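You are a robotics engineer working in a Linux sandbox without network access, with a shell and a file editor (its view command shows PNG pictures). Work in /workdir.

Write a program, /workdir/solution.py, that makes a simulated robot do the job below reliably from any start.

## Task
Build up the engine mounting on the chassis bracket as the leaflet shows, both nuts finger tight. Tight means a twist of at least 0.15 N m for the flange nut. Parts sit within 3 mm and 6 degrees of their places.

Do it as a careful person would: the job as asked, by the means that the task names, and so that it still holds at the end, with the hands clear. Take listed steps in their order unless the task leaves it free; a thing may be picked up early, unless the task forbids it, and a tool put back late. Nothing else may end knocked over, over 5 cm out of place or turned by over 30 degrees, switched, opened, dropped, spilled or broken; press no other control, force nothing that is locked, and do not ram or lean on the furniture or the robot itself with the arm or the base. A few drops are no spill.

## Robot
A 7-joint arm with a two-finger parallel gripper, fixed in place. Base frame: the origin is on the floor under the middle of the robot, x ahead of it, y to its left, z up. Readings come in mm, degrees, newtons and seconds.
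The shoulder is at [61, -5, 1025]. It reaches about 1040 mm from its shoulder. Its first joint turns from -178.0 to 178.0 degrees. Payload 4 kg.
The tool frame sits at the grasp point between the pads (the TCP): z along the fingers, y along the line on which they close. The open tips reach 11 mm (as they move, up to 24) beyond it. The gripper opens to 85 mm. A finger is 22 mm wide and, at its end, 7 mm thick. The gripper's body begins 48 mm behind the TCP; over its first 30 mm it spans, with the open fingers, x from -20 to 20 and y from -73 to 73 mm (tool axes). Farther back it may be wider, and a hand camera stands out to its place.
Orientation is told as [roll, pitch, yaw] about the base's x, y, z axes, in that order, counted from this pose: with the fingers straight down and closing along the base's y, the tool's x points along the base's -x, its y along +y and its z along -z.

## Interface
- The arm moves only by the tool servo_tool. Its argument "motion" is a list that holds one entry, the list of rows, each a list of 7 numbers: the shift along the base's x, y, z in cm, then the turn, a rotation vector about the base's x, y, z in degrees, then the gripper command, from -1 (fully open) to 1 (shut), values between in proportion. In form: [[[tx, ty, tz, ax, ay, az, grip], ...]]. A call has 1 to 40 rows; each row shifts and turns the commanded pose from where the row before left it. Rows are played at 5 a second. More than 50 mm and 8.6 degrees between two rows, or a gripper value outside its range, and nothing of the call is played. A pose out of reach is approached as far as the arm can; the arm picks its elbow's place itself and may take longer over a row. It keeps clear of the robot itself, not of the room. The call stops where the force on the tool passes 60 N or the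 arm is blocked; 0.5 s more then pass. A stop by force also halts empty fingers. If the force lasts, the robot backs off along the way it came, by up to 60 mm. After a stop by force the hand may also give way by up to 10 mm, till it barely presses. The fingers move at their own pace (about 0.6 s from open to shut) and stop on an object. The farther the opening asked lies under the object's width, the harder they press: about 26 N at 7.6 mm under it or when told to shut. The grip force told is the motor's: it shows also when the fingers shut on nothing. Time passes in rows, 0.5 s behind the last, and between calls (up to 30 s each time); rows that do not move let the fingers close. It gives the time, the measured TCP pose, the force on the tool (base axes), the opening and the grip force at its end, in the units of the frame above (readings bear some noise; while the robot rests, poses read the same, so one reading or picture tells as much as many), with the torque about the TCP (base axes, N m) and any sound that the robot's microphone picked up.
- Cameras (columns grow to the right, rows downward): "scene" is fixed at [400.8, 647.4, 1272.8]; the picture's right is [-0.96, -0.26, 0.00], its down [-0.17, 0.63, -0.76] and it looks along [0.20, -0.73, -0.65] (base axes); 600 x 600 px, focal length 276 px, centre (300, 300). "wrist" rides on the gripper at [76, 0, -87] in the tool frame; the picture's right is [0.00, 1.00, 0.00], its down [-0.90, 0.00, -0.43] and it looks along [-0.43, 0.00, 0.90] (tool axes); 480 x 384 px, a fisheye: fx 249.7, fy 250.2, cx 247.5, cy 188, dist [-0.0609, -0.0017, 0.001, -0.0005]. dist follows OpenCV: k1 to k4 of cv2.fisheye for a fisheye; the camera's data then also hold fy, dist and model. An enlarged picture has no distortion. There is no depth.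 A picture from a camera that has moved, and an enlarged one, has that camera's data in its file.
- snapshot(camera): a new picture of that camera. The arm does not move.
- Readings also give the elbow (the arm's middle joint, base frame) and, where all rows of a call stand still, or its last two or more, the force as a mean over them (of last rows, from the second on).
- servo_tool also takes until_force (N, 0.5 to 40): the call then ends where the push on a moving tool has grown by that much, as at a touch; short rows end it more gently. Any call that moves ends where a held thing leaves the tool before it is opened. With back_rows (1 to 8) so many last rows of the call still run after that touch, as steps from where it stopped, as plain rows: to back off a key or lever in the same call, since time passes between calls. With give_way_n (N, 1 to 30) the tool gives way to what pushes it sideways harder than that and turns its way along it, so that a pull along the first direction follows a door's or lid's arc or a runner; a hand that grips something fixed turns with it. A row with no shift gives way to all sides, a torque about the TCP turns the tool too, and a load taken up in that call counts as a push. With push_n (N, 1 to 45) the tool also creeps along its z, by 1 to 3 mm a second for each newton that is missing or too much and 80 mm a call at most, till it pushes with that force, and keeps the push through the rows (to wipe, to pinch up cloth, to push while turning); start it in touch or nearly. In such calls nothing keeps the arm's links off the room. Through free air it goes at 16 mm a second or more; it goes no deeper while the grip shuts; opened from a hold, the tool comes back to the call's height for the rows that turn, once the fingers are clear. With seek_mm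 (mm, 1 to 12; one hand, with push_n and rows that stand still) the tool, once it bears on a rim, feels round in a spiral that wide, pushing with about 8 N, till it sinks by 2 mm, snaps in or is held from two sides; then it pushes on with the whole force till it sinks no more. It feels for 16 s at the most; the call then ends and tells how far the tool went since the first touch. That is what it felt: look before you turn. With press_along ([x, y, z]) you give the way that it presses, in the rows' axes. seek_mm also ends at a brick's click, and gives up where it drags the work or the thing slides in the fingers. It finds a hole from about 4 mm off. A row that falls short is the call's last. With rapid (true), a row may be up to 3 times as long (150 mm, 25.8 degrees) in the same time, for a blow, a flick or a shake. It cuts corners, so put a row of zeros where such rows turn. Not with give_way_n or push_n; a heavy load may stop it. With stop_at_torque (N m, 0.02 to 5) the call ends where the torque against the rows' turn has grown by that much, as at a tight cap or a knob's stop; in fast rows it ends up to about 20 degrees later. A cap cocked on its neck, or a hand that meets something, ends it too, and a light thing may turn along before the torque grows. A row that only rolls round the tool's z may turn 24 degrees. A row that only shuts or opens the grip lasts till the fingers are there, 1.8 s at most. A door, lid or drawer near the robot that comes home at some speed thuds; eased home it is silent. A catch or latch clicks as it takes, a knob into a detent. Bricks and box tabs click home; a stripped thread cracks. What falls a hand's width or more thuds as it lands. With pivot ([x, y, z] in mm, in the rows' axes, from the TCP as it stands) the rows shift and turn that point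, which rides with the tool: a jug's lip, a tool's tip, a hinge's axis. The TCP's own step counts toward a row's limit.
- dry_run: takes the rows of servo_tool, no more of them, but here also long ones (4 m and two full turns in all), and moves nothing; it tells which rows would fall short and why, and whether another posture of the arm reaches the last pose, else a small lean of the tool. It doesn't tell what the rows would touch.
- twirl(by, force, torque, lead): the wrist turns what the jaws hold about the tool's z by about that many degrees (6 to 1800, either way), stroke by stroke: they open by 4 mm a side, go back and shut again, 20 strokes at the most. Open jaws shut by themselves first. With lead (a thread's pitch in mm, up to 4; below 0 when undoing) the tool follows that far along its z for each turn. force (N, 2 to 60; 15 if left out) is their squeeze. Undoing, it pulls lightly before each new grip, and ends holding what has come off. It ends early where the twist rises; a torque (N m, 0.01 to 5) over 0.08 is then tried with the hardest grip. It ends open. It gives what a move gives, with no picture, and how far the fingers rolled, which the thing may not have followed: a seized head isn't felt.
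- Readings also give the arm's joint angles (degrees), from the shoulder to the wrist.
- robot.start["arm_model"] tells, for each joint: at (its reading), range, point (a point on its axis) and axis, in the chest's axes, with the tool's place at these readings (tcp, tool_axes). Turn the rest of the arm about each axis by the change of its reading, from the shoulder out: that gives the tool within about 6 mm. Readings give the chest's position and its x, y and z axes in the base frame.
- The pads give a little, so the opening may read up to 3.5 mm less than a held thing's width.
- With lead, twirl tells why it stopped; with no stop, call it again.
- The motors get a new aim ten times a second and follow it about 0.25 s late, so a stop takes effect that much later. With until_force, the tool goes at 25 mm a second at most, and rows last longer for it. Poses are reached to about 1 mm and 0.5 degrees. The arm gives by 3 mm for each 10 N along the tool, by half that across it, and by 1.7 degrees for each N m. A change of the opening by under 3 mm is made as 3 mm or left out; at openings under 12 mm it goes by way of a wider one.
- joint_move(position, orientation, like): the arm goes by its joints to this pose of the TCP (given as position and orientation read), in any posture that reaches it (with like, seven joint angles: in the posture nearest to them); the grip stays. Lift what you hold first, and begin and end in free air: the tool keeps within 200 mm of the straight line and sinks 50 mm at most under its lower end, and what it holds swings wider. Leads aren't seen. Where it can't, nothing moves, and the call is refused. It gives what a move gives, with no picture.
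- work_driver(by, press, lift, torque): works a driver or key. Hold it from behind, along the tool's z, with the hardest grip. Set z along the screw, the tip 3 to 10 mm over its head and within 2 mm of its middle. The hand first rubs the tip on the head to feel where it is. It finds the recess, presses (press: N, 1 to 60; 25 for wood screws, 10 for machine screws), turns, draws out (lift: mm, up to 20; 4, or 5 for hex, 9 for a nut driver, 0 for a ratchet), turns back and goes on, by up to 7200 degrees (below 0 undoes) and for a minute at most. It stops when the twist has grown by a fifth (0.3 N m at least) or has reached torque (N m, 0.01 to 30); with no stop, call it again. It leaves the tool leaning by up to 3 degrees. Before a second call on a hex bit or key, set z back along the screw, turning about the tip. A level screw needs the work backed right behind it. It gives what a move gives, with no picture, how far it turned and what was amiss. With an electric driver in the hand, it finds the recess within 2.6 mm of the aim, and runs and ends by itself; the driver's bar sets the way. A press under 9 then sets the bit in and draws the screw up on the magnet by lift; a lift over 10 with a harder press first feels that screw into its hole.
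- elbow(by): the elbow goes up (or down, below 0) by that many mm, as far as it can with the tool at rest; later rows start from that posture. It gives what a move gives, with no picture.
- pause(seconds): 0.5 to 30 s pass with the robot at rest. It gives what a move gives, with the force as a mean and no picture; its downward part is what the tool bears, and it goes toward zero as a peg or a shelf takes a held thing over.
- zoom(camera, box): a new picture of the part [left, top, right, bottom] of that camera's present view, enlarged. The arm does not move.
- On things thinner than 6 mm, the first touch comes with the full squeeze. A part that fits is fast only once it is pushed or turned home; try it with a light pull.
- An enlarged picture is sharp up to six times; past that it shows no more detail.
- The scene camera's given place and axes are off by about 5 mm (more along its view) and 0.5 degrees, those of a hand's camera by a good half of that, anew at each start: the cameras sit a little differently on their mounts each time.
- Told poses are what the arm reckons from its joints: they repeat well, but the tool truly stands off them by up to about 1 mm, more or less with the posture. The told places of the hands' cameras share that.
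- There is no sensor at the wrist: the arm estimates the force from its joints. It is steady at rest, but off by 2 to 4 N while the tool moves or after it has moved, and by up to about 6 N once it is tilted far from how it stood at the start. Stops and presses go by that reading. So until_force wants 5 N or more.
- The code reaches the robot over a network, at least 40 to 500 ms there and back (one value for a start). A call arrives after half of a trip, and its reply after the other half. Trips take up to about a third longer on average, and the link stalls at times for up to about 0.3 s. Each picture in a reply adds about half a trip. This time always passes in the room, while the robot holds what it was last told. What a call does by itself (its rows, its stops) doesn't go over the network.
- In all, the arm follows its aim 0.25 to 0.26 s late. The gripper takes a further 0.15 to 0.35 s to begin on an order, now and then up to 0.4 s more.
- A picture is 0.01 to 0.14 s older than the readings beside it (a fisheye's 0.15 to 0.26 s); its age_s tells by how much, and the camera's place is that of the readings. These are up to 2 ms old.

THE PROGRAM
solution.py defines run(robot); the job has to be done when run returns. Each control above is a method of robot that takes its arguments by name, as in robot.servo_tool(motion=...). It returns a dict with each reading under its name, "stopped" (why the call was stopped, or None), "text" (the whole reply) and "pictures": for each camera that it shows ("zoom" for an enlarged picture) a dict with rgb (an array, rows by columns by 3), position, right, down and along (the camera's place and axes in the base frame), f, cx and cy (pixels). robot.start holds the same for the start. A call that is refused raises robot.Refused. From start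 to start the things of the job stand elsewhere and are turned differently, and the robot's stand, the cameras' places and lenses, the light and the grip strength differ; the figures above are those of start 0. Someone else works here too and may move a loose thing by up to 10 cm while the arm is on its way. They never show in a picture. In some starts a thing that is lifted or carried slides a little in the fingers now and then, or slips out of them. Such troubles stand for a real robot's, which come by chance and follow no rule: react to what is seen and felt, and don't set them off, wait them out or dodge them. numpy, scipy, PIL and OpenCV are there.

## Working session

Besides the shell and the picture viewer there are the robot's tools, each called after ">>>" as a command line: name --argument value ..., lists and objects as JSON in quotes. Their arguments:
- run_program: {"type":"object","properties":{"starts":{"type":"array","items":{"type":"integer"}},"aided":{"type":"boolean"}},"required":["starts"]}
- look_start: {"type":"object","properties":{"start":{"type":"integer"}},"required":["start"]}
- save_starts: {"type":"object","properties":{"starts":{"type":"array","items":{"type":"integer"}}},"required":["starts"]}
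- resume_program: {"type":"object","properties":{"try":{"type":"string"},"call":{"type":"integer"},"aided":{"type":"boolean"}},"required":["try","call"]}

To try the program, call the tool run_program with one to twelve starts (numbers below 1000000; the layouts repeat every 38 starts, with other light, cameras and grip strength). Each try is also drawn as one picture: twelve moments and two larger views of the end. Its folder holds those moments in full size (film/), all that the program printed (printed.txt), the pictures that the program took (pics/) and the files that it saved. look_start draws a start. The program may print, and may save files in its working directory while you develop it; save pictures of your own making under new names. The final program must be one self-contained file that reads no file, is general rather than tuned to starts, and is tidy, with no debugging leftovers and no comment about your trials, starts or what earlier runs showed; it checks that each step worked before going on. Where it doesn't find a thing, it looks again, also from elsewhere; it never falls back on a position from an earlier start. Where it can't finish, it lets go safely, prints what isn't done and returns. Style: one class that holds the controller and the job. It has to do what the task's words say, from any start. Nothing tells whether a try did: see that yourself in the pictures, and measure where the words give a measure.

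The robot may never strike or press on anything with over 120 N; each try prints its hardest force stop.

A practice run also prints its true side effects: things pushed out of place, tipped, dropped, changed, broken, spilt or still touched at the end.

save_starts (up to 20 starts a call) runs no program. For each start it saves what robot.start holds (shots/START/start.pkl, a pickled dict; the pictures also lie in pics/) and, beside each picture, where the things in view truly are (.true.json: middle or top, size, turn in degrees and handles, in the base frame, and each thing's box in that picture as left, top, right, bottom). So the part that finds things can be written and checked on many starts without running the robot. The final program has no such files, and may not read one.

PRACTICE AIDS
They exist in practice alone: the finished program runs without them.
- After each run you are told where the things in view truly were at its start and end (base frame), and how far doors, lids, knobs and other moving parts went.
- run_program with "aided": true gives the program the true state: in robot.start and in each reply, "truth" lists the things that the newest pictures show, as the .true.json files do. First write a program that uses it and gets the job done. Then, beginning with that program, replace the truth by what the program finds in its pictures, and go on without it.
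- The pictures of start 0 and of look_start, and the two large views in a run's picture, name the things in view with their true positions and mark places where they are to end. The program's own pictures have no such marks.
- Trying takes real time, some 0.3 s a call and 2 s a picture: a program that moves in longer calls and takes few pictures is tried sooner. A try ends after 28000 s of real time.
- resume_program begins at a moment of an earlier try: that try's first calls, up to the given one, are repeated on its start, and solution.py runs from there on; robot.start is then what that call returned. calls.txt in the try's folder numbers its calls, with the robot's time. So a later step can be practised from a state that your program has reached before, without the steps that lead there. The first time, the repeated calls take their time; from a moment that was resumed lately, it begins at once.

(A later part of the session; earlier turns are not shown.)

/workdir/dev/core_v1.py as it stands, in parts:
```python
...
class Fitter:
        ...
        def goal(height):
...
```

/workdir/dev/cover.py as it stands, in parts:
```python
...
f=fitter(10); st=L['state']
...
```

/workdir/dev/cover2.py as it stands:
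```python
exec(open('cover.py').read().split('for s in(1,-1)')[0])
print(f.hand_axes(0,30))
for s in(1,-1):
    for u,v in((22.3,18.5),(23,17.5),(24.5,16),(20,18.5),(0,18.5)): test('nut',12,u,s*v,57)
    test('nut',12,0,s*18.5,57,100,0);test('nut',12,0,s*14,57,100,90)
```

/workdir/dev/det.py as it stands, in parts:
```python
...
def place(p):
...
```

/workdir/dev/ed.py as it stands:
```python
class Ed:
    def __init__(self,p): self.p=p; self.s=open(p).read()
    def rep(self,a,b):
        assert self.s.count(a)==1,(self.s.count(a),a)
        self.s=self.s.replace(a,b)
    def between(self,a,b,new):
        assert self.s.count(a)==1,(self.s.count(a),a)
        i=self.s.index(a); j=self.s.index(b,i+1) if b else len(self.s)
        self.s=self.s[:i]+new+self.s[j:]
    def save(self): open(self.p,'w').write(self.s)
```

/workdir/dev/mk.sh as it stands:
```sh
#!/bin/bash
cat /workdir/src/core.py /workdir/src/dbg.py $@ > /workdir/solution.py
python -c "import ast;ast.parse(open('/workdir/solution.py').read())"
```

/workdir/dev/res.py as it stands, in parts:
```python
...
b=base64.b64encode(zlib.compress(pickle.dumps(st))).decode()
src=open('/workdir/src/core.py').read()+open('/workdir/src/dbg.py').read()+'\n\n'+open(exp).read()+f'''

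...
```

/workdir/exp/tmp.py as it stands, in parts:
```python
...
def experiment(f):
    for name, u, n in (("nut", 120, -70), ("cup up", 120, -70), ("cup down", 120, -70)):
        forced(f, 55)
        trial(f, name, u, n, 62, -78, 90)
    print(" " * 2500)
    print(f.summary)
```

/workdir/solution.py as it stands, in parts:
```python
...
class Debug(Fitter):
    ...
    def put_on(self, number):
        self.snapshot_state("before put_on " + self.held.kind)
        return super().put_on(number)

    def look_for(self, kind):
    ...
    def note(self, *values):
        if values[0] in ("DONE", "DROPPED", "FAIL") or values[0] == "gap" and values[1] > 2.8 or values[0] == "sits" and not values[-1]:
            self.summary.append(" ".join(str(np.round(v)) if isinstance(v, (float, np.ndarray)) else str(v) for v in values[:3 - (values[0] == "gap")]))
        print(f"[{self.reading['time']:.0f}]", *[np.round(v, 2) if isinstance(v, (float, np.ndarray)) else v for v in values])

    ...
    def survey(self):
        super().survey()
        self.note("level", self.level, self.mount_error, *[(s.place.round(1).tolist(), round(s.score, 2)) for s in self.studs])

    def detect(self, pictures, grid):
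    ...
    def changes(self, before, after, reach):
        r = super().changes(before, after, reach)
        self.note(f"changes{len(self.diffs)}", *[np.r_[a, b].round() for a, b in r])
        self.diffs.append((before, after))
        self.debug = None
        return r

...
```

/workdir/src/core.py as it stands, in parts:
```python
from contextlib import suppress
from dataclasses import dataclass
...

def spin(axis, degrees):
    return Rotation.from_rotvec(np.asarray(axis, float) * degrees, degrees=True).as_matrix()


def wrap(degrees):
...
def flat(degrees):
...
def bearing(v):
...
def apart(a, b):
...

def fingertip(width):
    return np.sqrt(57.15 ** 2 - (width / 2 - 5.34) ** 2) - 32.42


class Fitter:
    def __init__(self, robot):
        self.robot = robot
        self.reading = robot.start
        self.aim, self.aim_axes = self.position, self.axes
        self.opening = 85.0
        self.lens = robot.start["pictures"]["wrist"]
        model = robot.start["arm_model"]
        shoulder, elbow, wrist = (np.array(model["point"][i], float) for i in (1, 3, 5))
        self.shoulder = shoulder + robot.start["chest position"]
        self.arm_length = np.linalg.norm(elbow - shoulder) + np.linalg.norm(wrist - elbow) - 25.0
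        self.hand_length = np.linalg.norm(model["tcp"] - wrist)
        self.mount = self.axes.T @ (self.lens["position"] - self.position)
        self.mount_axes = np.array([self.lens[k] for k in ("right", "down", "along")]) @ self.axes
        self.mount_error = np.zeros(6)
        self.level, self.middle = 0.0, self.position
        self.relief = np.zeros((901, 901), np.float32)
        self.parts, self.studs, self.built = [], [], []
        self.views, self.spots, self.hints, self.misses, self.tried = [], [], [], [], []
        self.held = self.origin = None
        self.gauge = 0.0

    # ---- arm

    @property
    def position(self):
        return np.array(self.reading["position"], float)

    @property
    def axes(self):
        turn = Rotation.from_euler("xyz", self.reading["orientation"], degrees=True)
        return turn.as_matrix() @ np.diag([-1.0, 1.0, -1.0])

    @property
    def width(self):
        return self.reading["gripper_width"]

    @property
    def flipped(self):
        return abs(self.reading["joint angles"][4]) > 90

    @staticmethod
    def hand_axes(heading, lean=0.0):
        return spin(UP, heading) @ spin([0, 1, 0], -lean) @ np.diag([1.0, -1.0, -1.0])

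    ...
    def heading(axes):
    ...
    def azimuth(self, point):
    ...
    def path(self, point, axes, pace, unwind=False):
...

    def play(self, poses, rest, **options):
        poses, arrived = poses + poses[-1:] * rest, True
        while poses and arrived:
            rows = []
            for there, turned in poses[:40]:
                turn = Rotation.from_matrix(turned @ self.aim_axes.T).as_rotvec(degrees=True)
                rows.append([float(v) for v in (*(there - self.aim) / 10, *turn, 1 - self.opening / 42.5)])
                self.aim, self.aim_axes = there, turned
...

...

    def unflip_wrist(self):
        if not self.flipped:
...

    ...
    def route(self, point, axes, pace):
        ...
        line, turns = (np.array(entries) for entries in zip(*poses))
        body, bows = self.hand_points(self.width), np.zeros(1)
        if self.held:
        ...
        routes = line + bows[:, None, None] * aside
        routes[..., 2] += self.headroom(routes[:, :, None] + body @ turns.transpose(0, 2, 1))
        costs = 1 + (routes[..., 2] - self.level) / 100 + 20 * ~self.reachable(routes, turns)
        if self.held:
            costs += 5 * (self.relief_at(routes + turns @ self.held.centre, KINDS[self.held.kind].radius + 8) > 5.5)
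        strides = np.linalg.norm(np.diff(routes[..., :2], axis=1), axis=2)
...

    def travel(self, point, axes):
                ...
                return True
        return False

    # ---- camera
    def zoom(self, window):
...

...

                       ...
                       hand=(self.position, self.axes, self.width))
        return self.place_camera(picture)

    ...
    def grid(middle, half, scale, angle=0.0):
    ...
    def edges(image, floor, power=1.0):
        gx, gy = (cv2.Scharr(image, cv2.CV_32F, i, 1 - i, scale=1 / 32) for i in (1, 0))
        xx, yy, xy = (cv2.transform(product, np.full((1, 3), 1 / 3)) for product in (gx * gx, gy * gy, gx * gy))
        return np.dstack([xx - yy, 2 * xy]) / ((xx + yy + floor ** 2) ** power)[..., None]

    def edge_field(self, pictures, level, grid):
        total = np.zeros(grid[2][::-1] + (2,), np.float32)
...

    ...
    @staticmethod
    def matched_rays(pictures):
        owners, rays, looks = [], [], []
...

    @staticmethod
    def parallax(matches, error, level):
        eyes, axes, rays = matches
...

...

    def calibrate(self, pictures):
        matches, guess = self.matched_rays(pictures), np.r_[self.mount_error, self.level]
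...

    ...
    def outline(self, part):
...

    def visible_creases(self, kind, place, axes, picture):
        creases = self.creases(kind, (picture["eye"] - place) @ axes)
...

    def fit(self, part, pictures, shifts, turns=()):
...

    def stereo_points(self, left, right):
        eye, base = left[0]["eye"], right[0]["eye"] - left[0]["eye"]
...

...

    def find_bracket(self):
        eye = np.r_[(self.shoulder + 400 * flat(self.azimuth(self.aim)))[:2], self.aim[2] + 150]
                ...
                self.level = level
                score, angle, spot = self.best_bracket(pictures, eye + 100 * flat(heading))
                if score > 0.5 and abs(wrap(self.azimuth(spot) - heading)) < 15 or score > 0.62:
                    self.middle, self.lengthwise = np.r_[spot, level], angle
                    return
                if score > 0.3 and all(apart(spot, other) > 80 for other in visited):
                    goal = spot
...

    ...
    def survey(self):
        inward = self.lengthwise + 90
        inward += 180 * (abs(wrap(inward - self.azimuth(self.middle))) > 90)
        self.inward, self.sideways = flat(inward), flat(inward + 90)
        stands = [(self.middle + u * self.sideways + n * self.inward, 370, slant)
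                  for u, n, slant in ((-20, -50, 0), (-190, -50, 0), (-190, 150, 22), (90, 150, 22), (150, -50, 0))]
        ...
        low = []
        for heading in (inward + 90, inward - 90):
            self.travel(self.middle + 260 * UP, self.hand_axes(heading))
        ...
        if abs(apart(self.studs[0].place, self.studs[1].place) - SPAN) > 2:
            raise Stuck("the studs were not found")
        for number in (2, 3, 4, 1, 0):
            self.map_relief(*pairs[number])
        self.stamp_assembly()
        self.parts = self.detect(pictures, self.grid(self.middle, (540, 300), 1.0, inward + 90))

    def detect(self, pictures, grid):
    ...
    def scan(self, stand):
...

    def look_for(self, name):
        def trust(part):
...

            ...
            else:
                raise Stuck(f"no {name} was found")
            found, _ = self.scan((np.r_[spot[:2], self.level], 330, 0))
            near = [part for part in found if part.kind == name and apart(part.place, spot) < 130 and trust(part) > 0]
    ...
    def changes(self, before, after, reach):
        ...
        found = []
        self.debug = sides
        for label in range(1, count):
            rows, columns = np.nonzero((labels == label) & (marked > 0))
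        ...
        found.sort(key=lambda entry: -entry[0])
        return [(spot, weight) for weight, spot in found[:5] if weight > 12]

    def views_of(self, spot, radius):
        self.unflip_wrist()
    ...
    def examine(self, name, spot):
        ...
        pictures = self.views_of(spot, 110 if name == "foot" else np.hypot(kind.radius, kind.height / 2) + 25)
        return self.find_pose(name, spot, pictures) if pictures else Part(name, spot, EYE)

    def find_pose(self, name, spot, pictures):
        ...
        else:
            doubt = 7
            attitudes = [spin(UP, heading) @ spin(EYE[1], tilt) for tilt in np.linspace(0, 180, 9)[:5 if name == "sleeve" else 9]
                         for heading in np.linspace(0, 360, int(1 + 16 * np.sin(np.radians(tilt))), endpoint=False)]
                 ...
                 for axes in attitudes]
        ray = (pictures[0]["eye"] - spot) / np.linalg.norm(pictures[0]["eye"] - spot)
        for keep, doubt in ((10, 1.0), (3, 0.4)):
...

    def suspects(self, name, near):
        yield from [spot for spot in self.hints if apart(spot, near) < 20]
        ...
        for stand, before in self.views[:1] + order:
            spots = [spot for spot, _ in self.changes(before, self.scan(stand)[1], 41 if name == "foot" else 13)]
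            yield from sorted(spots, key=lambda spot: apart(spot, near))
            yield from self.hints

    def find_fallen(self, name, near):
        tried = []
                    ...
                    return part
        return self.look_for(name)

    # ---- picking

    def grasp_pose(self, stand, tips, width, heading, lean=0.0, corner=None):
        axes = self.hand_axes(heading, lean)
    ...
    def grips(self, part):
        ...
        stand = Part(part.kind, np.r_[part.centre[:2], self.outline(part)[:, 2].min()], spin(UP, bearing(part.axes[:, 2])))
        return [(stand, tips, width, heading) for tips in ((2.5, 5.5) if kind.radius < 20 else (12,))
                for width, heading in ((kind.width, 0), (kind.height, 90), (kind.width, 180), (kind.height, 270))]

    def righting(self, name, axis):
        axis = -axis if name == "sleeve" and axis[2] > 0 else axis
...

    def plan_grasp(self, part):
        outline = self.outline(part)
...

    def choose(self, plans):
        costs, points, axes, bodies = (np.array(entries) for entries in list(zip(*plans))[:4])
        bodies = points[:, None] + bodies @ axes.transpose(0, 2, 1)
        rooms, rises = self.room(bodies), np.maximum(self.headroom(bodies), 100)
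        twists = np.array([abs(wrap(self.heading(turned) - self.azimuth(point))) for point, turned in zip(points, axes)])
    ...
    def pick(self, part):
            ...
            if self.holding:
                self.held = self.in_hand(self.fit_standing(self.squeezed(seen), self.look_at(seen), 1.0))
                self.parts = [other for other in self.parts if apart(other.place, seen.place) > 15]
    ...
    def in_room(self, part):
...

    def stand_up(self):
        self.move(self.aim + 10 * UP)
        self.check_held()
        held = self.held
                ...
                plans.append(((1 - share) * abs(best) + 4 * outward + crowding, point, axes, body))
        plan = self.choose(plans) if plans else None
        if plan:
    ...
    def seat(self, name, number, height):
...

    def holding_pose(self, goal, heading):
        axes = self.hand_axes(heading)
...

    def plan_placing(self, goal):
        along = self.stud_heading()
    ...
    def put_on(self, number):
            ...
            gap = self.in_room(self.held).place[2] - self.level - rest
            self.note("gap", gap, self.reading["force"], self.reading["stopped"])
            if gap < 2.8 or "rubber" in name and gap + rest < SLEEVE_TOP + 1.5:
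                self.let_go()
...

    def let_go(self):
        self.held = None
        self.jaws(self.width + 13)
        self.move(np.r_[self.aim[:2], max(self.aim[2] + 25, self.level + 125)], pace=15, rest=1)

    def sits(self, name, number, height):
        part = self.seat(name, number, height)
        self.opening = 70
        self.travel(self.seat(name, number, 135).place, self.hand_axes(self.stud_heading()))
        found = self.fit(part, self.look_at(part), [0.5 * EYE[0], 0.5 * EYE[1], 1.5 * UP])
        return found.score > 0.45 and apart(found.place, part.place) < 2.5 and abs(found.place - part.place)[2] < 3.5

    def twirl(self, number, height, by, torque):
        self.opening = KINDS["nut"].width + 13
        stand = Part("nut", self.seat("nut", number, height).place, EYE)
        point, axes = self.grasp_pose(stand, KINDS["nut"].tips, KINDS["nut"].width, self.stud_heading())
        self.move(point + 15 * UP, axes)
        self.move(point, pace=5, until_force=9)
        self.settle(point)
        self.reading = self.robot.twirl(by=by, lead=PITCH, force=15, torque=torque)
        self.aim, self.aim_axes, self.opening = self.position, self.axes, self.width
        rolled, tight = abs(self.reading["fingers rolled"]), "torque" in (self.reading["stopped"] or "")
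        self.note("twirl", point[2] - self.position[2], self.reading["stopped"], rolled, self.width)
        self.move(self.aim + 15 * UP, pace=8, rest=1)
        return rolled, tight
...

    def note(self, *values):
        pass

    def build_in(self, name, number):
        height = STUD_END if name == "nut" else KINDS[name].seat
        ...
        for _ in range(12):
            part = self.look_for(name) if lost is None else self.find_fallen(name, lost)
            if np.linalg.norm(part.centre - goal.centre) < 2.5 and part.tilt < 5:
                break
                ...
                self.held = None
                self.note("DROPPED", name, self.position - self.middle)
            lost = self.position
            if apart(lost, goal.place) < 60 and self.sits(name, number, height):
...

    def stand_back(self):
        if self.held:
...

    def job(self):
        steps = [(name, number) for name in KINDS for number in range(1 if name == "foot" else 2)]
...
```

View /tmp/n.png

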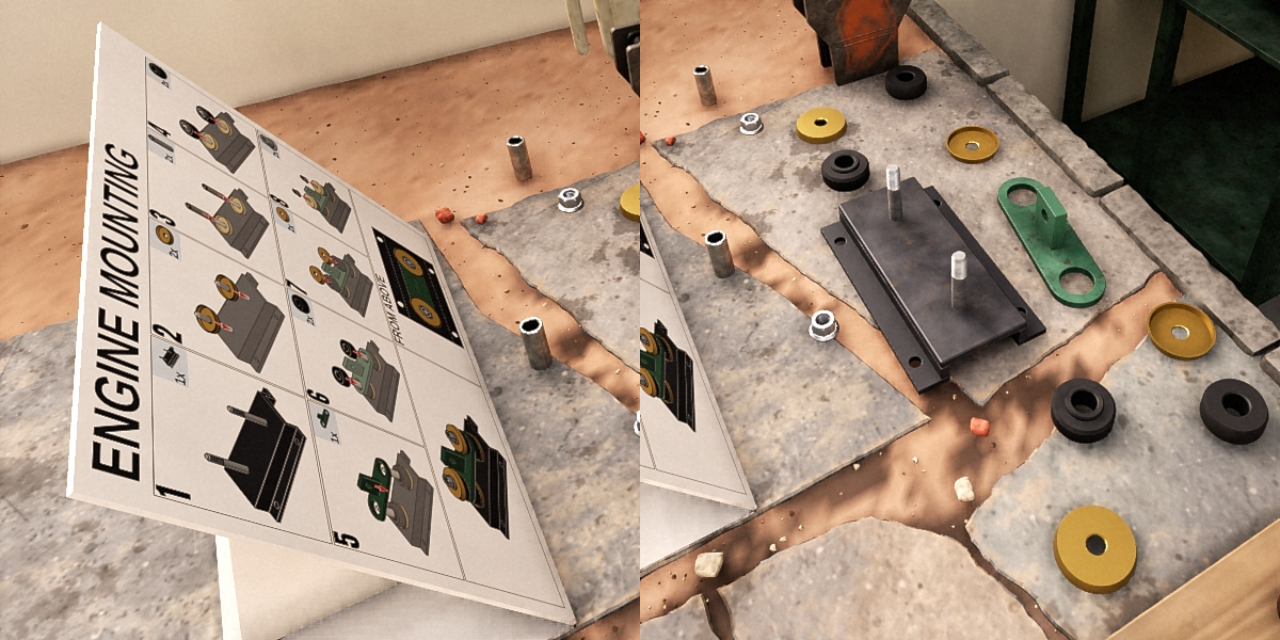

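View /tmp/m.png

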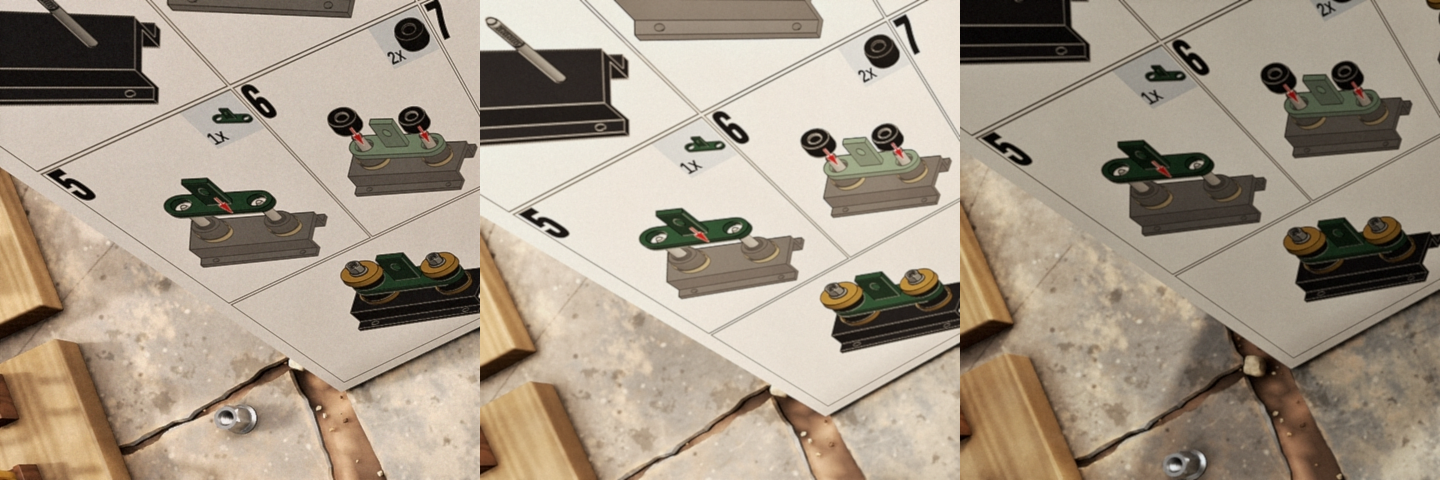

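```bash
cd /workdir; cp src/core.py dev/core_029.py; python - <<'E'
import sys,re; sys.path.insert(0,'dev')
from ed import Ed
e=Ed('src/core.py')
# ---------- header
e.between('from contextlib import suppress','def spin(axis, degrees):','''"""Builds the engine mounting on the chassis bracket in the leaflet's order and runs both nuts down finger tight.

Lengths are in mm and angles in degrees. Things are found by fitting edge models of them to enlarged pictures of the
wrist camera. A height map, made from pairs of those pictures, keeps the hand clear of whatever else is on the bench.
"""
from contextlib import suppress
from dataclasses import dataclass
from functools import lru_cache
from itertools import combinations, product

import cv2
import numpy as np
from scipy.optimize import least_squares
from scipy.spatial.transform import Rotation

UP = np.array([0.0, 0.0, 1.0])
EYE = np.eye(3)

# Three windows (left, right, top, bottom, as tangents) that cover the wrist camera's view above the fingers.
TILES = [(-0.53, 0.53, -0.92, 0.14), (-1.51, -0.45, -0.92, 0.14), (0.45, 1.51, -0.92, 0.14)]

# Half sections (radius, height) of the round parts. "Up" and "down" tell where a cup's rim or a rubber's collar points.
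CUP = [(7.3, 0), (26, 0), (28, 8), (26, 8), (24.7, 3), (7.3, 3), (6.5, 2.2), (6.5, 0.8)]
RUBBER = [(10.5, 0), (22, 0), (24, 3.3), (24, 15), (22, 18), (14.6, 18), (14.6, 20.3), (13.5, 21.7), (10.5, 21.7),
          (9.5, 20.6), (9.5, 1.2)]
PROFILES = {
    "cup up": CUP,
    "cup down": [(r, 8 - z) for r, z in CUP[::-1]],
    "rubber up": RUBBER,
    "rubber down": [(r, 21.7 - z) for r, z in RUBBER[::-1]],
    "sleeve": [(7.1, 0), (8.3, 0), (9, 0.7), (9, 43.3), (8.3, 44), (7.1, 44), (6.4, 43.3), (6.4, 0.7)],
    "nut": [(6.3, 0), (12.5, 0), (12.5, 1.3), (11, 3), (9.6, 3), (9.6, 13), (9.05, 14), (6.3, 14), (5.4, 12.8),
            (5.4, 1.2)],
    "stud": [(0, 0), (6, 0), (6, 58.1), (4.4, 60.3), (0, 60.3)],
}

# The engine arm's foot: radii of its holes and ends, thickness of its plate, half length, half width and top of its lug.
FOOT_HOLE, FOOT_END, FOOT_PLATE, LUG = 15.6, 25.0, 8.0, np.array([19.0, 6.0, 52.0])

# The studs' spacing and thread, and heights over the bench. A loose nut rests on a stud at STUD_END.
SPAN, PITCH = 116.0, 1.75
FLANGE, DECK, SLEEVE_TOP, STUD_END, STUD_TOP = 6.0, 28.0, 75.0, 86.8, 88.3


@dataclass
class Kind:
    """How one kind of part is recognised, gripped and seated."""
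    radius: float
    height: float
    width: float         # between the pads
    tips: float          # height of the fingertips over the part's base
    seat: float          # height of its base over the bench when built in
    rings: tuple         # circles (radius, height) that show from above
    least: float         # least score of a fit that counts as a find
    favour: float = 0.0  # head start over kinds that look like it


# In the leaflet's order.
KINDS = {
    "cup up": Kind(28, 8, 56, 2.2, 28, ((27, 8), (7, 3)), 0.72, 0.06),
    "sleeve": Kind(9, 44, 18, 24, 31, ((9, 44), (6.5, 44)), 0.5),
    "rubber up": Kind(24, 22, 48, 8, 31, ((14, 21), (10, 21)), 0.65, 0.15),
    "foot": Kind(25, 52, 12, 28, 49, ((15.6, 8),), 0.55),
    "rubber down": Kind(24, 22, 48, 9, 53, ((23, 21), (10, 21)), 0.65),
    "cup down": Kind(28, 8, 55, 1.8, 70, ((26, 8), (7, 8)), 0.75),
    "nut": Kind(12.5, 14, 21, 7, 78, ((6, 14), (9.3, 14)), 0.5),
}


@dataclass(eq=False)
class Part:
    """A part's pose: the middle of its base, its axes as columns, and how well that pose fitted the pictures."""
    kind: str
    place: np.ndarray
    axes: np.ndarray
    score: float = 0.0

    @property
    def centre(self):
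        return self.place + KINDS[self.kind].height / 2 * self.axes[:, 2]

    @property
    def tilt(self):
        return float(np.degrees(np.arccos(np.clip(self.axes[2, 2], -1, 1))))

    def upended(self):
        return Part(self.kind, 2 * self.centre - self.place, self.axes @ np.diag([1.0, -1.0, -1.0]), self.score)


class Stuck(Exception):
    """The job cannot go on."""


class Dropped(Exception):
    """The held part has left the fingers."""


''')
e.between('class Fitter:','    # ---- arm','''class Fitter:
    """Controls the arm and does the job."""

    def __init__(self, robot):
        self.robot = robot
        self.reading = robot.start
        self.aim, self.aim_axes, self.opening = self.position, self.axes, 85.0

        model = robot.start["arm_model"]
        shoulder, elbow, wrist = (np.array(model["point"][i], float) for i in (1, 3, 5))
        self.shoulder = shoulder + robot.start["chest position"]
        self.arm_length = np.linalg.norm(elbow - shoulder) + np.linalg.norm(wrist - elbow) - 25.0
        self.hand_length = np.linalg.norm(model["tcp"] - wrist)

        self.lens = robot.start["pictures"]["wrist"]
        self.mount = self.axes.T @ (self.lens["position"] - self.position)
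        self.mount_axes = np.array([self.lens[k] for k in ("right", "down", "along")]) @ self.axes
        self.mount_error = np.zeros(6)

        self.level = 0.0                                # height of the bench
        self.middle = self.position                     # of the bracket
        self.inward = self.sideways = None              # across and along the bracket
        self.relief = np.zeros((901, 901), np.float32)  # heights over the bench, in cells of 2 mm round the bracket
        self.parts, self.studs, self.built = [], [], []
        self.views = []                                 # pictures of the bench to compare with when a part is lost
        self.hints = []                                 # where a lost part was last
        self.spots = []                                 # places on the bench that parts have left free
        self.misses, self.tried = [], []                # places where a pick failed, and grasps used so far
        self.held = None                                # the part in the fingers, in the tool frame
        self.gauge = 0.0                                # its width between the pads
        self.origin = None                              # the pose in which it can be set down

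''')
# ---------- behaviour
e.rep('''        self.debug = sides
''','')
e.rep("return [(spot, weight) for weight, spot in found[:5] if weight > 12]","return [spot for weight, spot in found[:5] if weight > 12]")
e.rep('''            spots = [spot for spot, _ in self.changes(before, self.scan(stand)[1], 41 if name == "foot" else 13)]
''','''            spots = self.changes(before, self.scan(stand)[1], 41 if name == "foot" else 13)
''')
e.rep('''            self.note("gap", gap, self.reading["force"], self.reading["stopped"])
''','')
e.rep('''        self.note("twirl", point[2] - self.position[2], self.reading["stopped"], rolled, self.width)
''','')
e.rep('''    def note(self, *values):
        pass

''','')
e.rep('''                self.note("DROPPED", name, self.position - self.middle)
''','')
e.rep('''                raise Stuck(f"no {name} was found")
''','''                return None
''')
e.rep('''        return self.look_for(name)

''','''        return None

    def find(self, name, lost):
        if lost is None:
            part = self.look_for(name) or self.find_fallen(name, self.middle)
        else:
            part = self.find_fallen(name, lost) or self.look_for(name)
        if not part:
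            raise Stuck(f"no {name} was found")
        return part

''')
e.rep("            part = self.look_for(name) if lost is None else self.find_fallen(name, lost)\n","            part = self.find(name, lost)\n")
e.rep('''    def choose(self, plans):
''','''    def choose(self, plans):
        if not plans:
            return None
''')
e.rep("plan = self.choose(plans) if plans else None","plan = self.choose(plans)")
e.rep('''                    self.middle, self.lengthwise = np.r_[spot, level], angle
                    return
''','''                    self.middle = np.r_[spot, level]
                    inward = angle + 90 + 180 * (abs(wrap(angle + 90 - self.azimuth(spot))) > 90)
                    self.inward, self.sideways = flat(inward), flat(inward + 90)
                    return
''')
e.rep('''        inward = self.lengthwise + 90
        inward += 180 * (abs(wrap(inward - self.azimuth(self.middle))) > 90)
        self.inward, self.sideways = flat(inward), flat(inward + 90)
        stands =''','''        stands =''')
e.rep("for heading in (inward + 90, inward - 90):","for heading in (bearing(self.sideways), bearing(self.sideways) - 180):")
e.rep("self.grid(self.middle, (540, 300), 1.0, inward + 90))\n","self.grid(self.middle, (540, 300), 1.0, bearing(self.sideways)))\n        return True\n")
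e.rep('''            raise Stuck("the studs were not found")
''','''            return False
''')
e.between('    def job(self):',None,'''    def get_bearings(self):
        for _ in range(3):
            self.find_bracket()
            if self.survey():
                return
        raise Stuck("the studs were not found")

    def job(self):
        steps = [(name, number) for name in KINDS for number in range(1 if name == "foot" else 2)]
        try:
            self.get_bearings()
            while steps:
                self.build_in(*steps[0])
                steps.pop(0)
        except (Stuck, self.robot.Refused) as reason:
            print(f"Stopped: {reason}. Not done:", ", ".join(f"{name} {number + 1}" for name, number in steps))
        finally:
            self.stand_back()


def run(robot):
    Fitter(robot).job()
''')
e.rep("    def build_in(self, name, number):","    # ---- the job\n\n    def build_in(self, name, number):")
# ---------- docstrings
D={
'spin':'The rotation matrix for a turn about an axis.',
'flat':'The level unit vector with this bearing.',
'apart':'The distance of two points as seen from above.',
'fingertip':'How far the fingertips reach beyond the TCP at this opening.',
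'hand_axes':'Tool axes with the camera facing the heading and the fingers leaning that way.',
'ceiling':'The greatest height that the hand reaches over this point.',
'path':'Poses from the present aim to a new one. With unwind, the last joint turns the way that it has room for.',
'play':'Moves through the poses and rests for some rows. Tells whether the hand arrived.',
'settle':'Moves to a pose and takes out what the reading still shows as missing.',
'unflip_wrist':'Brings the wrist back to its usual side after a strong lean has turned it over.',
'route':'The cheapest way over the relief. A held part goes low and over bare bench where it can.',
'travel':'Rises, crosses over whatever is in between and comes down to the pose. Tells whether it arrived.',
'zoom':'An enlarged wrist picture of a window, with its camera and the pose of the hand.',
'place_camera':'Corrects the told camera pose by the error of the mount.',
'sweep':'Puts the camera at a place and takes the whole view in tiles.',
'stereo':'Two sweeps side by side that look down on a spot, at a slant if the arm cannot get over it.',
'grid':'A level grid: its map from cells to the base frame, its cells per mm and its size.',
'rectify':'The image as it lies on a level plane, and the cells that it covers.',
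'edges':'Edge directions as doubled-angle vectors, of about length one wherever the contrast exceeds the floor.',
'edge_field':'The mean edges of several pictures on a level plane, where only edges of that height coincide.',
'matched_rays':'Camera places, camera axes and rays of the features that show in two pictures.',
'parallax':'How far apart each pair of rays meets the bench, for a given mount error and bench height.',
'calibrate':"Finds the error of the camera's mount and the bench's height that make the pictures agree.",
'circle':'Points of a level circle, each followed by its tangent.',
'line':'Points of a line, each followed by its tangent.',
'solid':"Which points, in the part's own frame, lie inside it.",
'creases':"The part's edges, with the outlines of its walls as seen from the eye, in its own frame.",
'visible_creases':'The edge points that nothing hides in this picture, with the edge directions to expect there.',
'fit':'Moves the part along the given shifts and turns, each about as long as the doubt, to match the pictures.',
'stereo_points':'Points on and over the bench, from a pair of sweeps.',
'relief_at':'The greatest height within the margin of each point.',
'stamp':'Sets the relief to a known height within the outline of the points.',
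'hand_points':'Points on the underside of the fingers, the gripper and the camera, in the tool frame.',
'headroom':'How far the points have to rise to pass well over the relief.',
'room':'The sideways clearance of the points from the relief; below zero where they would touch.',
'find_bracket':'Looks over the bench from one place after another till the bracket shows.',
'best_bracket':'Score, bearing and place of the outline that is most like the bracket.',
'survey':'Views the bench round the bracket: calibrates, maps it and lists the parts. False if the studs are amiss.',
'detect':'The parts that stand upright within the grid.',
'scan':'Looks at one stretch of the bench anew and updates the relief and the list of parts.',
'look_for':'An upright part of this kind, seen just now where it was listed or else anywhere on the bench.',
'changes':'The spots where both sweeps of a pair show edges that were not there before.',
'views_of':'Close-ups of a spot from up to four sides.',
'find_pose':'The best fit of a part near the spot, whichever way up it lies.',
'suspects':'Spots where a lost part may lie, the likeliest first.',
'find_fallen':'Searches for a part that has fallen or been knocked over.',
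'grasp_pose':"The tool pose for a grip. The corner tells how far from their middle the pads' ends cross the part's axis.",
'grips':'The ways to take a part as it lies: the frame it stands in, fingertip height, width and heading.',
'righting':'The lean that brings a held axis most nearly upright, and the tilt that is then left.',
'plan_grasp':"The best roomy grasp, or else a narrow one with the pads' corners.",
'grasps':'Plans for all grips and leans: cost, tool pose, points of the hand, width and spare opening.',
'choose':'The best of the plans (cost, point, axes, points of the body, ...) that has room and is in reach.',
'pick':'Hovers, looks again, grips and measures how the part sits in the hand. Tells whether it is held.',
'squeezed':'The part as the fingers flatten it.',
'stand_up':'Sets the held part down on a free spot, as nearly upright as the hand can turn it.',
'check_held':'Measures anew how the part sits in the fingers. Tells whether it was seen there.',
'seat':'A part on stud number 0 or 1, with its base at this height over the bench.',
'holding_pose':'The tool pose that holds the part upright with its base at the goal.',
'plan_placing':'The heading that leaves the hand most room at the goal.',
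'put_on':'Lowers the held part over its stud and lets go, if it goes down far enough.',
'line_up':'Brings the part, as it is seen in the fingers, over its stud.',
'sits':'Looks whether the part is on its stud at this height.',
'twirl':'Turns the nut. Tells how far the fingers rolled and whether the twist reached the torque.',
'tighten':'Runs the nut down till it is seen seated and a second try meets the torque again.',
'build_in':'Finds, fetches and seats one part, and goes after it again if it is moved, slips or lies askew.',
'stand_back':'Sets down whatever is still held and lifts the hand clear.',
}
for name,doc in D.items():
    m=list(re.finditer(r'^( *)def '+name+r'\(.*\):\n',e.s,re.M)); assert len(m)==1,name
    m=m[0]; e.s=e.s[:m.end()]+m[1]+'    """'+doc+'"""\n'+e.s[m.end():]
e.save()
E
awk 'length>120{print FILENAME":"FNR": "$0}' src/core.py; python -m pyflakes src/core.py 2>&1 | head
```

```text
src/core.py:37: # The engine arm's foot: radii of its holes and ends, thickness of its plate, half length, half width and top of its lug.
src/core.py:254:             self.reading = self.robot.joint_move(position=self.reading["position"], like=[heading, 15, 0, 115, 0, 15, -90],
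src/core.py:736:             eye[:2] = (self.shoulder + np.clip(apart(goal, self.shoulder) - 70, 330, 560) * flat(self.azimuth(goal)))[:2]
src/core.py:884:             attitudes = [spin(UP, heading) @ spin(EYE[1], tilt) for tilt in np.linspace(0, 180, 9)[:5 if name == "sleeve" else 9]
src/core.py:886:         found = [self.fit(Part(name, spot - kind.height / 2 * axes[:, 2], axes), pictures[:1], doubt * EYE[:2], [4 * UP])
src/core.py:944:             return [(part.upended() if part.tilt > 90 else part, kind.tips, kind.width, heading) for heading in range(0, 360, 10)]
src/core.py:945:         stand = Part(part.kind, np.r_[part.centre[:2], self.outline(part)[:, 2].min()], spin(UP, bearing(part.axes[:, 2])))
src/core.py:974:             cost += sum(apart(point, there) < 15 and 12 * max(np.trace(axes.T @ turned) - 2, 0) for there, turned in self.tried)
src/core.py:986:         twists = np.array([abs(wrap(self.heading(turned) - self.azimuth(point))) for point, turned in zip(points, axes)])
python3.13: No module named pyflakes
```

```bash
cd /workdir; python - <<'E'
import sys,re; sys.path.insert(0,'dev')
from ed import Ed
e=Ed('src/core.py')
e.rep("# The engine arm's foot: radii of its holes and ends, thickness of its plate, half length, half width and top of its lug.",
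      "# The engine arm's foot: radii of its holes and ends, thickness of its plate, and a top corner of its lug.")
e.rep('''            self.reading = self.robot.joint_move(position=self.reading["position"], like=[heading, 15, 0, 115, 0, 15, -90],
                                                 orientation=self.reading["orientation"])
''','''            self.reading = self.robot.joint_move(position=self.reading["position"],
                                                 orientation=self.reading["orientation"],
                                                 like=[heading, 15, 0, 115, 0, 15, -90])
''')
e.rep('''            eye[:2] = (self.shoulder + np.clip(apart(goal, self.shoulder) - 70, 330, 560) * flat(self.azimuth(goal)))[:2]
''','''            reach = np.clip(apart(goal, self.shoulder) - 70, 330, 560)
            eye[:2] = (self.shoulder + reach * flat(self.azimuth(goal)))[:2]
''')
e.between('''            doubt = 7
''','''        ray = (pictures[0]["eye"] - spot)''','''            doubt, tilts = 7, np.linspace(0, 90, 5) if name == "sleeve" else np.linspace(0, 180, 9)
            attitudes = [spin(UP, heading) @ spin(EYE[1], tilt) for tilt in tilts
                         for heading in np.linspace(0, 360, int(1 + 16 * np.sin(np.radians(tilt))), endpoint=False)]
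        guesses = [Part(name, spot - kind.height / 2 * axes[:, 2], axes) for axes in attitudes]
        found = [self.fit(guess, pictures[:1], doubt * EYE[:2], [4 * UP]) for guess in guesses]
''')
e.between('''            return [(part.upended() if part.tilt > 90 else part, kind.tips''','''        return [(stand, tips, width, heading) for tips''','''            stand = part.upended() if part.tilt > 90 else part
            return [(stand, kind.tips, kind.width, heading) for heading in range(0, 360, 10)]
        base = np.r_[part.centre[:2], self.outline(part)[:, 2].min()]
        stand = Part(part.kind, base, spin(UP, bearing(part.axes[:, 2])))
''')
e.rep('''            cost += sum(apart(point, there) < 15 and 12 * max(np.trace(axes.T @ turned) - 2, 0) for there, turned in self.tried)
''','''            cost += sum(12 * max(np.trace(axes.T @ turned) - 2, 0) for there, turned in self.tried
                        if apart(point, there) < 15)
''')
e.rep('''        twists = np.array([abs(wrap(self.heading(turned) - self.azimuth(point))) for point, turned in zip(points, axes)])
''','''        twists = abs(wrap(np.array([self.heading(turned) - self.azimuth(point) for point, turned in zip(points, axes)])))
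''')
e.rep("twists = abs(wrap(np.array([self.heading(turned) - self.azimuth(point) for point, turned in zip(points, axes)])))","twists = abs(wrap(np.array(list(map(self.heading, axes))) - list(map(self.azimuth, points))))")
e.rep("for product in (gx * gx, gy * gy, gx * gy))","for term in (gx * gx, gy * gy, gx * gy))")
e.rep("cv2.transform(product, np.full","cv2.transform(term, np.full")
e.save()
e=Ed('src/dbg.py')
e.rep('''    def play(self, poses, rest, **options):
        ok = super().play(poses, rest, **options)
''','''    def let_go(self):
        p = self.in_room(self.held)
        if apart(p.place, self.middle) < 70:
            self.note("gap", p.place[2] - self.level - (STUD_END if p.kind == "nut" else KINDS[p.kind].seat), self.reading["force"], self.reading["stopped"])
        super().let_go()

    def twirl(self, number, height, by, torque):
        z = self.grasp_pose(Part("nut", self.seat("nut", number, height).place, EYE), 7, 21, 0)[0][2]
        r = super().twirl(number, height, by, torque)
        self.note("twirl", z - self.position[2] + 15, "torque for" if r[1] else None, r[0], self.width)
        return r

    def stand_back(self):
        self.note("DONE" if len(self.built) == 13 else "FAIL", len(self.built))
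        super().stand_back()

    def play(self, poses, rest, **options):
        try:
            ok = super().play(poses, rest, **options)
        except Dropped:
            self.note("DROPPED", self.held.kind, self.position - self.middle)
            raise
''')
e.rep('''        super().survey()
        self.note("level", self.level, self.mount_error, *[(s.place.round(1).tolist(), round(s.score, 2)) for s in self.studs])
''','''        r = super().survey()
        self.note("level", self.level, self.mount_error, *[(s.place.round(1).tolist(), round(s.score, 2)) for s in self.studs])
        return r
''')
e.rep("*[np.r_[a, b].round() for a, b in r])","*[a.round() for a in r])")
e.rep('''        self.debug = None
''','')
e.rep('''        return super().put_on(number)
''','''        r = super().put_on(number)
        if not r:
            self.note("FAIL put_on", self.held.kind)
        return r
''')
e.rep('''values[0] in ("DONE", "DROPPED", "FAIL")''','''str(values[0]).split()[0] in ("DONE", "DROPPED", "FAIL")''')
e.rep('''    print(" " * 2500)
    print(f.summary)''','''    print(" " * 2500)
    print(f.summary)''')
e.save()
E
awk 'length>120{print FILENAME":"FNR": "$0}' src/core.py; dev/mk.sh; cd dev; python cover2.py | head -6; tail -c 600 ../runs/029_start15/printed.txt | od -c | tail -5
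```

```text
[[ 0.87  0.    0.5 ]
 [ 0.   -1.    0.  ]
 [ 0.5   0.   -0.87]]
nut (22.3, 18.5, 57, 0, 0) None 1.3
nut (23, 17.5, 57, 0, 0) None 1.2
nut (24.5, 16, 57, 0, 0) None 1.1
0000000                                                                
*
0001100                                                          \n   [
0001120   '   D   O   N   E   '   ]  \n
0001130
```

>>> run_program --starts '[39,40,41,42,43,44,45,46,48,49,50,51]'

```text
start 39: the program ran to its end; ended at 1303 s after 752 calls; force stops 0; side effects: none; picture: runs/030_start39/film.png
truly, at the start (base frame, mm): 
truly, at the end (base frame, mm): cup washer middle [440.0, 316.0, 794.0], turned 150.0 degrees; cup washer middle [441.0, 317.0, 752.0], turned 27.0 degrees; cup washer middle [522.0, 234.0, 794.0], turned 148.0 degrees; engine arm middle [481.0, 276.0, 795.0], turned -45.0 degrees; flange nut middle [440.0, 317.0, 805.0], turned 175.0 degrees; flange nut middle [522.0, 235.0, 805.0], turned -39.0 degrees; chassis bracket middle [481.0, 276.0, 764.0], turned -45.0 degrees; tile chip middle [401.0, 405.0, 724.0], turned -3.0 degrees; rusty mount middle [666.0, -30.0, 789.0], turned 45.0 degrees; pebble middle [399.0, 454.0, 724.0], turned -58.0 degrees
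                                                                                                                                                                                                                                                                                                                                                                                                                                                                                                                                                                                                                                                                                                                                                                                                                                                                                                                                                                                                                                                                                                                                                                                                                                                                                                                                                                                                                                                                                                                                                                                                                                                                                                                                                                                                                                                                                                                                                                                                                                                                                                                                                                                                                                                                                                                                                                                                                                                                                                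                                                                                       
['DONE 13']

start 40: the program ran to its end; ended at 1306 s after 723 calls; force stops 0; side effects: none; picture: runs/030_start40/film.png
truly, at the start (base frame, mm): 
truly, at the end (base frame, mm): cup washer middle [585.0, -137.0, 752.0], turned -177.0 degrees; cup washer middle [586.0, -253.0, 794.0], turned 132.0 degrees; cup washer middle [585.0, -253.0, 752.0], turned 164.0 degrees; rubber cushion middle [585.0, -253.0, 762.0], turned -58.0 degrees; rubber cushion middle [584.0, -253.0, 784.0], turned 90.0 degrees; cup washer middle [585.0, -138.0, 794.0], turned -153.0 degrees; engine arm middle [585.0, -195.0, 795.0], turned -90.0 degrees; flange nut middle [585.0, -253.0, 805.0], turned 118.0 degrees; flange nut middle [585.0, -137.0, 805.0], turned -123.0 degrees; chassis bracket middle [585.0, -195.0, 764.0], turned -90.0 degrees; tile chip middle [620.0, -47.0, 724.0], turned -48.0 degrees; rusty mount middle [500.0, -542.0, 789.0], turned 0.0 degrees; pebble middle [653.0, -11.0, 724.0], turned -103.0 degrees; stud nut middle [464.0, -554.0, 828.0], turned 0.0 degrees; grease nipple middle [514.0, 165.0, 753.0], turned -180.0 degrees
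                                                                                                                                                                                                                                                                                                                                                                                                                                                                                                                                                                                                                                                                                                                                                                                                                                                                                                                                                                                                                                                                                                                                                                                                                                                                                                                                                                                                                                                                                                                                                                                                                                                                                                                                                                                                                                                                                                                                                                                                                                                                                                                                                                                                                                                                                                                                                                                                                                                                                                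                                                                                       
['DONE 13']

start 41: the program ran to its end; ended at 1390 s after 743 calls; force stops 0; side effects: none; picture: runs/030_start41/film.png
truly, at the start (base frame, mm): 
truly, at the end (base frame, mm): cup washer middle [510.0, 246.0, 752.0], turned -131.0 degrees; rubber cushion middle [511.0, 245.0, 762.0], turned 125.0 degrees; rubber cushion middle [593.0, 163.0, 784.0], turned -111.0 degrees; cup washer middle [593.0, 164.0, 794.0], turned -175.0 degrees; cup washer middle [593.0, 164.0, 752.0], turned -177.0 degrees; rubber cushion middle [511.0, 246.0, 784.0], turned -5.0 degrees; cup washer middle [510.0, 247.0, 794.0], turned 145.0 degrees; engine arm middle [552.0, 205.0, 795.0], turned -45.0 degrees; flange nut middle [510.0, 246.0, 805.0], turned -78.0 degrees; flange nut middle [593.0, 164.0, 805.0], turned 85.0 degrees; chassis bracket middle [551.0, 205.0, 764.0], turned -45.0 degrees; tile chip middle [471.0, 334.0, 724.0], turned -3.0 degrees; rusty mount middle [737.0, -100.0, 789.0], turned 45.0 degrees; pebble middle [470.0, 383.0, 724.0], turned -58.0 degrees; grease nipple middle [247.0, 409.0, 753.0], turned -135.0 degrees
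                                                                                                                                                                                                                                                                                                                                                                                                                                                                                                                                                                                                                                                                                                                                                                                                                                                                                                                                                                                                                                                                                                                                                                                                                                                                                                                                                                                                                                                                                                                                                                                                                                                                                                                                                                                                                                                                                                                                                                                                                                                                                                                                                                                                                                                                                                                                                                                                                                                                                                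                                                                                       
['DONE 13']

start 42: the program ran to its end; ended at 1380 s after 731 calls; force stops 0; side effects: none; picture: runs/030_start42/film.png
truly, at the start (base frame, mm): 
truly, at the end (base frame, mm): cup washer middle [187.0, 485.0, 752.0], turned 20.0 degrees; cup washer middle [188.0, 485.0, 794.0], turned -24.0 degrees; cup washer middle [303.0, 485.0, 752.0], turned 114.0 degrees; cup washer middle [303.0, 485.0, 794.0], turned -145.0 degrees; engine arm middle [245.0, 485.0, 795.0], turned 0.0 degrees; flange nut middle [303.0, 485.0, 805.0], turned -55.0 degrees; flange nut middle [187.0, 485.0, 805.0], turned 28.0 degrees; chassis bracket middle [245.0, 485.0, 764.0], turned 0.0 degrees; tile chip middle [97.0, 520.0, 724.0], turned 42.0 degrees; rusty mount middle [592.0, 400.0, 789.0], turned 90.0 degrees; pebble middle [61.0, 553.0, 724.0], turned -13.0 degrees; grease nipple middle [-115.0, 414.0, 753.0], turned -90.0 degrees; dust cap middle [-115.0, 336.0, 742.0], turned -90.0 degrees
                                                                                                                                                                                                                                                                                                                                                                                                                                                                                                                                                                                                                                                                                                                                                                                                                                                                                                                                                                                                                                                                                                                                                                                                                                                                                                                      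                                                                                                                                                                                                                                                                                                                                                                                                                                                                                                                                                                                                                                                                                                                                                                                                                                                                                                                                                                                                                                                                                                                                                                                                                                                     
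['gap 41.0', 'DONE 13']

start 43: the program ran to its end; ended at 1451 s after 710 calls; force stops 0; side effects: none; picture: runs/030_start43/film.png
truly, at the start (base frame, mm): 
truly, at the end (base frame, mm): cup washer middle [547.0, 282.0, 752.0], turned -114.0 degrees; rubber cushion middle [546.0, 281.0, 784.0], turned -154.0 degrees; cup washer middle [546.0, 281.0, 794.0], turned 156.0 degrees; cup washer middle [629.0, 200.0, 752.0], turned 134.0 degrees; rubber cushion middle [546.0, 281.0, 762.0], turned -158.0 degrees; rubber cushion middle [628.0, 199.0, 784.0], turned -100.0 degrees; cup washer middle [629.0, 199.0, 794.0], turned -55.0 degrees; engine arm middle [588.0, 241.0, 795.0], turned 135.0 degrees; flange nut middle [546.0, 282.0, 805.0], turned -37.0 degrees; flange nut middle [628.0, 200.0, 805.0], turned 24.0 degrees; chassis bracket middle [587.0, 241.0, 764.0], turned -45.0 degrees; tile chip middle [507.0, 370.0, 724.0], turned -3.0 degrees; rusty mount middle [772.0, -65.0, 789.0], turned 45.0 degrees; pebble middle [505.0, 419.0, 724.0], turned -58.0 degrees
                                                                                                                                                                                                                                                                                                                                                                                                                                                                                                                                                                                                                                                                                                                                                                                                                                                                                                                                                                                                                                                                                                                                                                                                                                                                                                                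                                                                                                                                                                                                                                                                                                                                                                                                                                                                                                                                                                                                                                                                                                                                                                                                                                                                                                                                                                                                                                                                                                                                                                                                                                                                       
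['DONE 13']

start 44: the program ran to its end; ended at 1521 s after 757 calls; force stops 0; side effects: none; picture: runs/030_start44/film.png
truly, at the start (base frame, mm): 
truly, at the end (base frame, mm): cup washer middle [629.0, 128.0, 752.0], turned -159.0 degrees; rubber cushion middle [545.0, 211.0, 762.0], turned -31.0 degrees; rubber cushion middle [627.0, 129.0, 784.0], turned -57.0 degrees; cup washer middle [628.0, 128.0, 794.0], turned -89.0 degrees; cup washer middle [546.0, 210.0, 752.0], turned -19.0 degrees; rubber cushion middle [628.0, 129.0, 762.0], turned -6.0 degrees; rubber cushion middle [546.0, 210.0, 784.0], turned -28.0 degrees; cup washer middle [546.0, 211.0, 794.0], turned 164.0 degrees; engine arm middle [587.0, 169.0, 795.0], turned -45.0 degrees; flange nut middle [546.0, 211.0, 805.0], turned -79.0 degrees; flange nut middle [628.0, 129.0, 805.0], turned 81.0 degrees; chassis bracket middle [587.0, 170.0, 764.0], turned -45.0 degrees; tile chip middle [507.0, 299.0, 724.0], turned -3.0 degrees; rusty mount middle [772.0, -136.0, 789.0], turned 45.0 degrees; pebble middle [505.0, 348.0, 724.0], turned -58.0 degrees; grease nipple middle [282.0, 374.0, 753.0], turned -135.0 degrees
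                                                                                                                                                                                                                                                                                                                                                                                                                                                                                                                                                                                                                                                                                                                                                                                                                                                                                                                                                                                                                                                                                                                                                                                                                                                                                                                                                                                                                                                                                                                                                                                                                                                                                                                                                                                                                                                                                                                                                                                                                                                                                                                                                                                                                                                                                                                                                                                                                                                                                                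                                                                                       
['DONE 13']

start 45: the program ran to its end; ended at 1270 s after 732 calls; force stops 0; side effects: none; picture: runs/030_start45/film.png
truly, at the start (base frame, mm): 
truly, at the end (base frame, mm): cup washer middle [628.0, 129.0, 752.0], turned -53.0 degrees; rubber cushion middle [546.0, 210.0, 762.0], turned 89.0 degrees; rubber cushion middle [628.0, 128.0, 784.0], turned 172.0 degrees; cup washer middle [628.0, 129.0, 794.0], turned -120.0 degrees; cup washer middle [546.0, 210.0, 752.0], turned -110.0 degrees; rubber cushion middle [546.0, 210.0, 784.0], turned 119.0 degrees; cup washer middle [546.0, 210.0, 794.0], turned -59.0 degrees; engine arm middle [587.0, 170.0, 795.0], turned -45.0 degrees; flange nut middle [628.0, 129.0, 805.0], turned -58.0 degrees; flange nut middle [546.0, 211.0, 805.0], turned -40.0 degrees; chassis bracket middle [587.0, 170.0, 764.0], turned -45.0 degrees; tile chip middle [507.0, 299.0, 724.0], turned -3.0 degrees; pebble middle [505.0, 348.0, 724.0], turned -58.0 degrees; rusty mount middle [772.0, -136.0, 789.0], turned 45.0 degrees; grease nipple middle [282.0, 374.0, 753.0], turned -135.0 degrees; dust cap middle [227.0, 319.0, 742.0], turned -135.0 degrees
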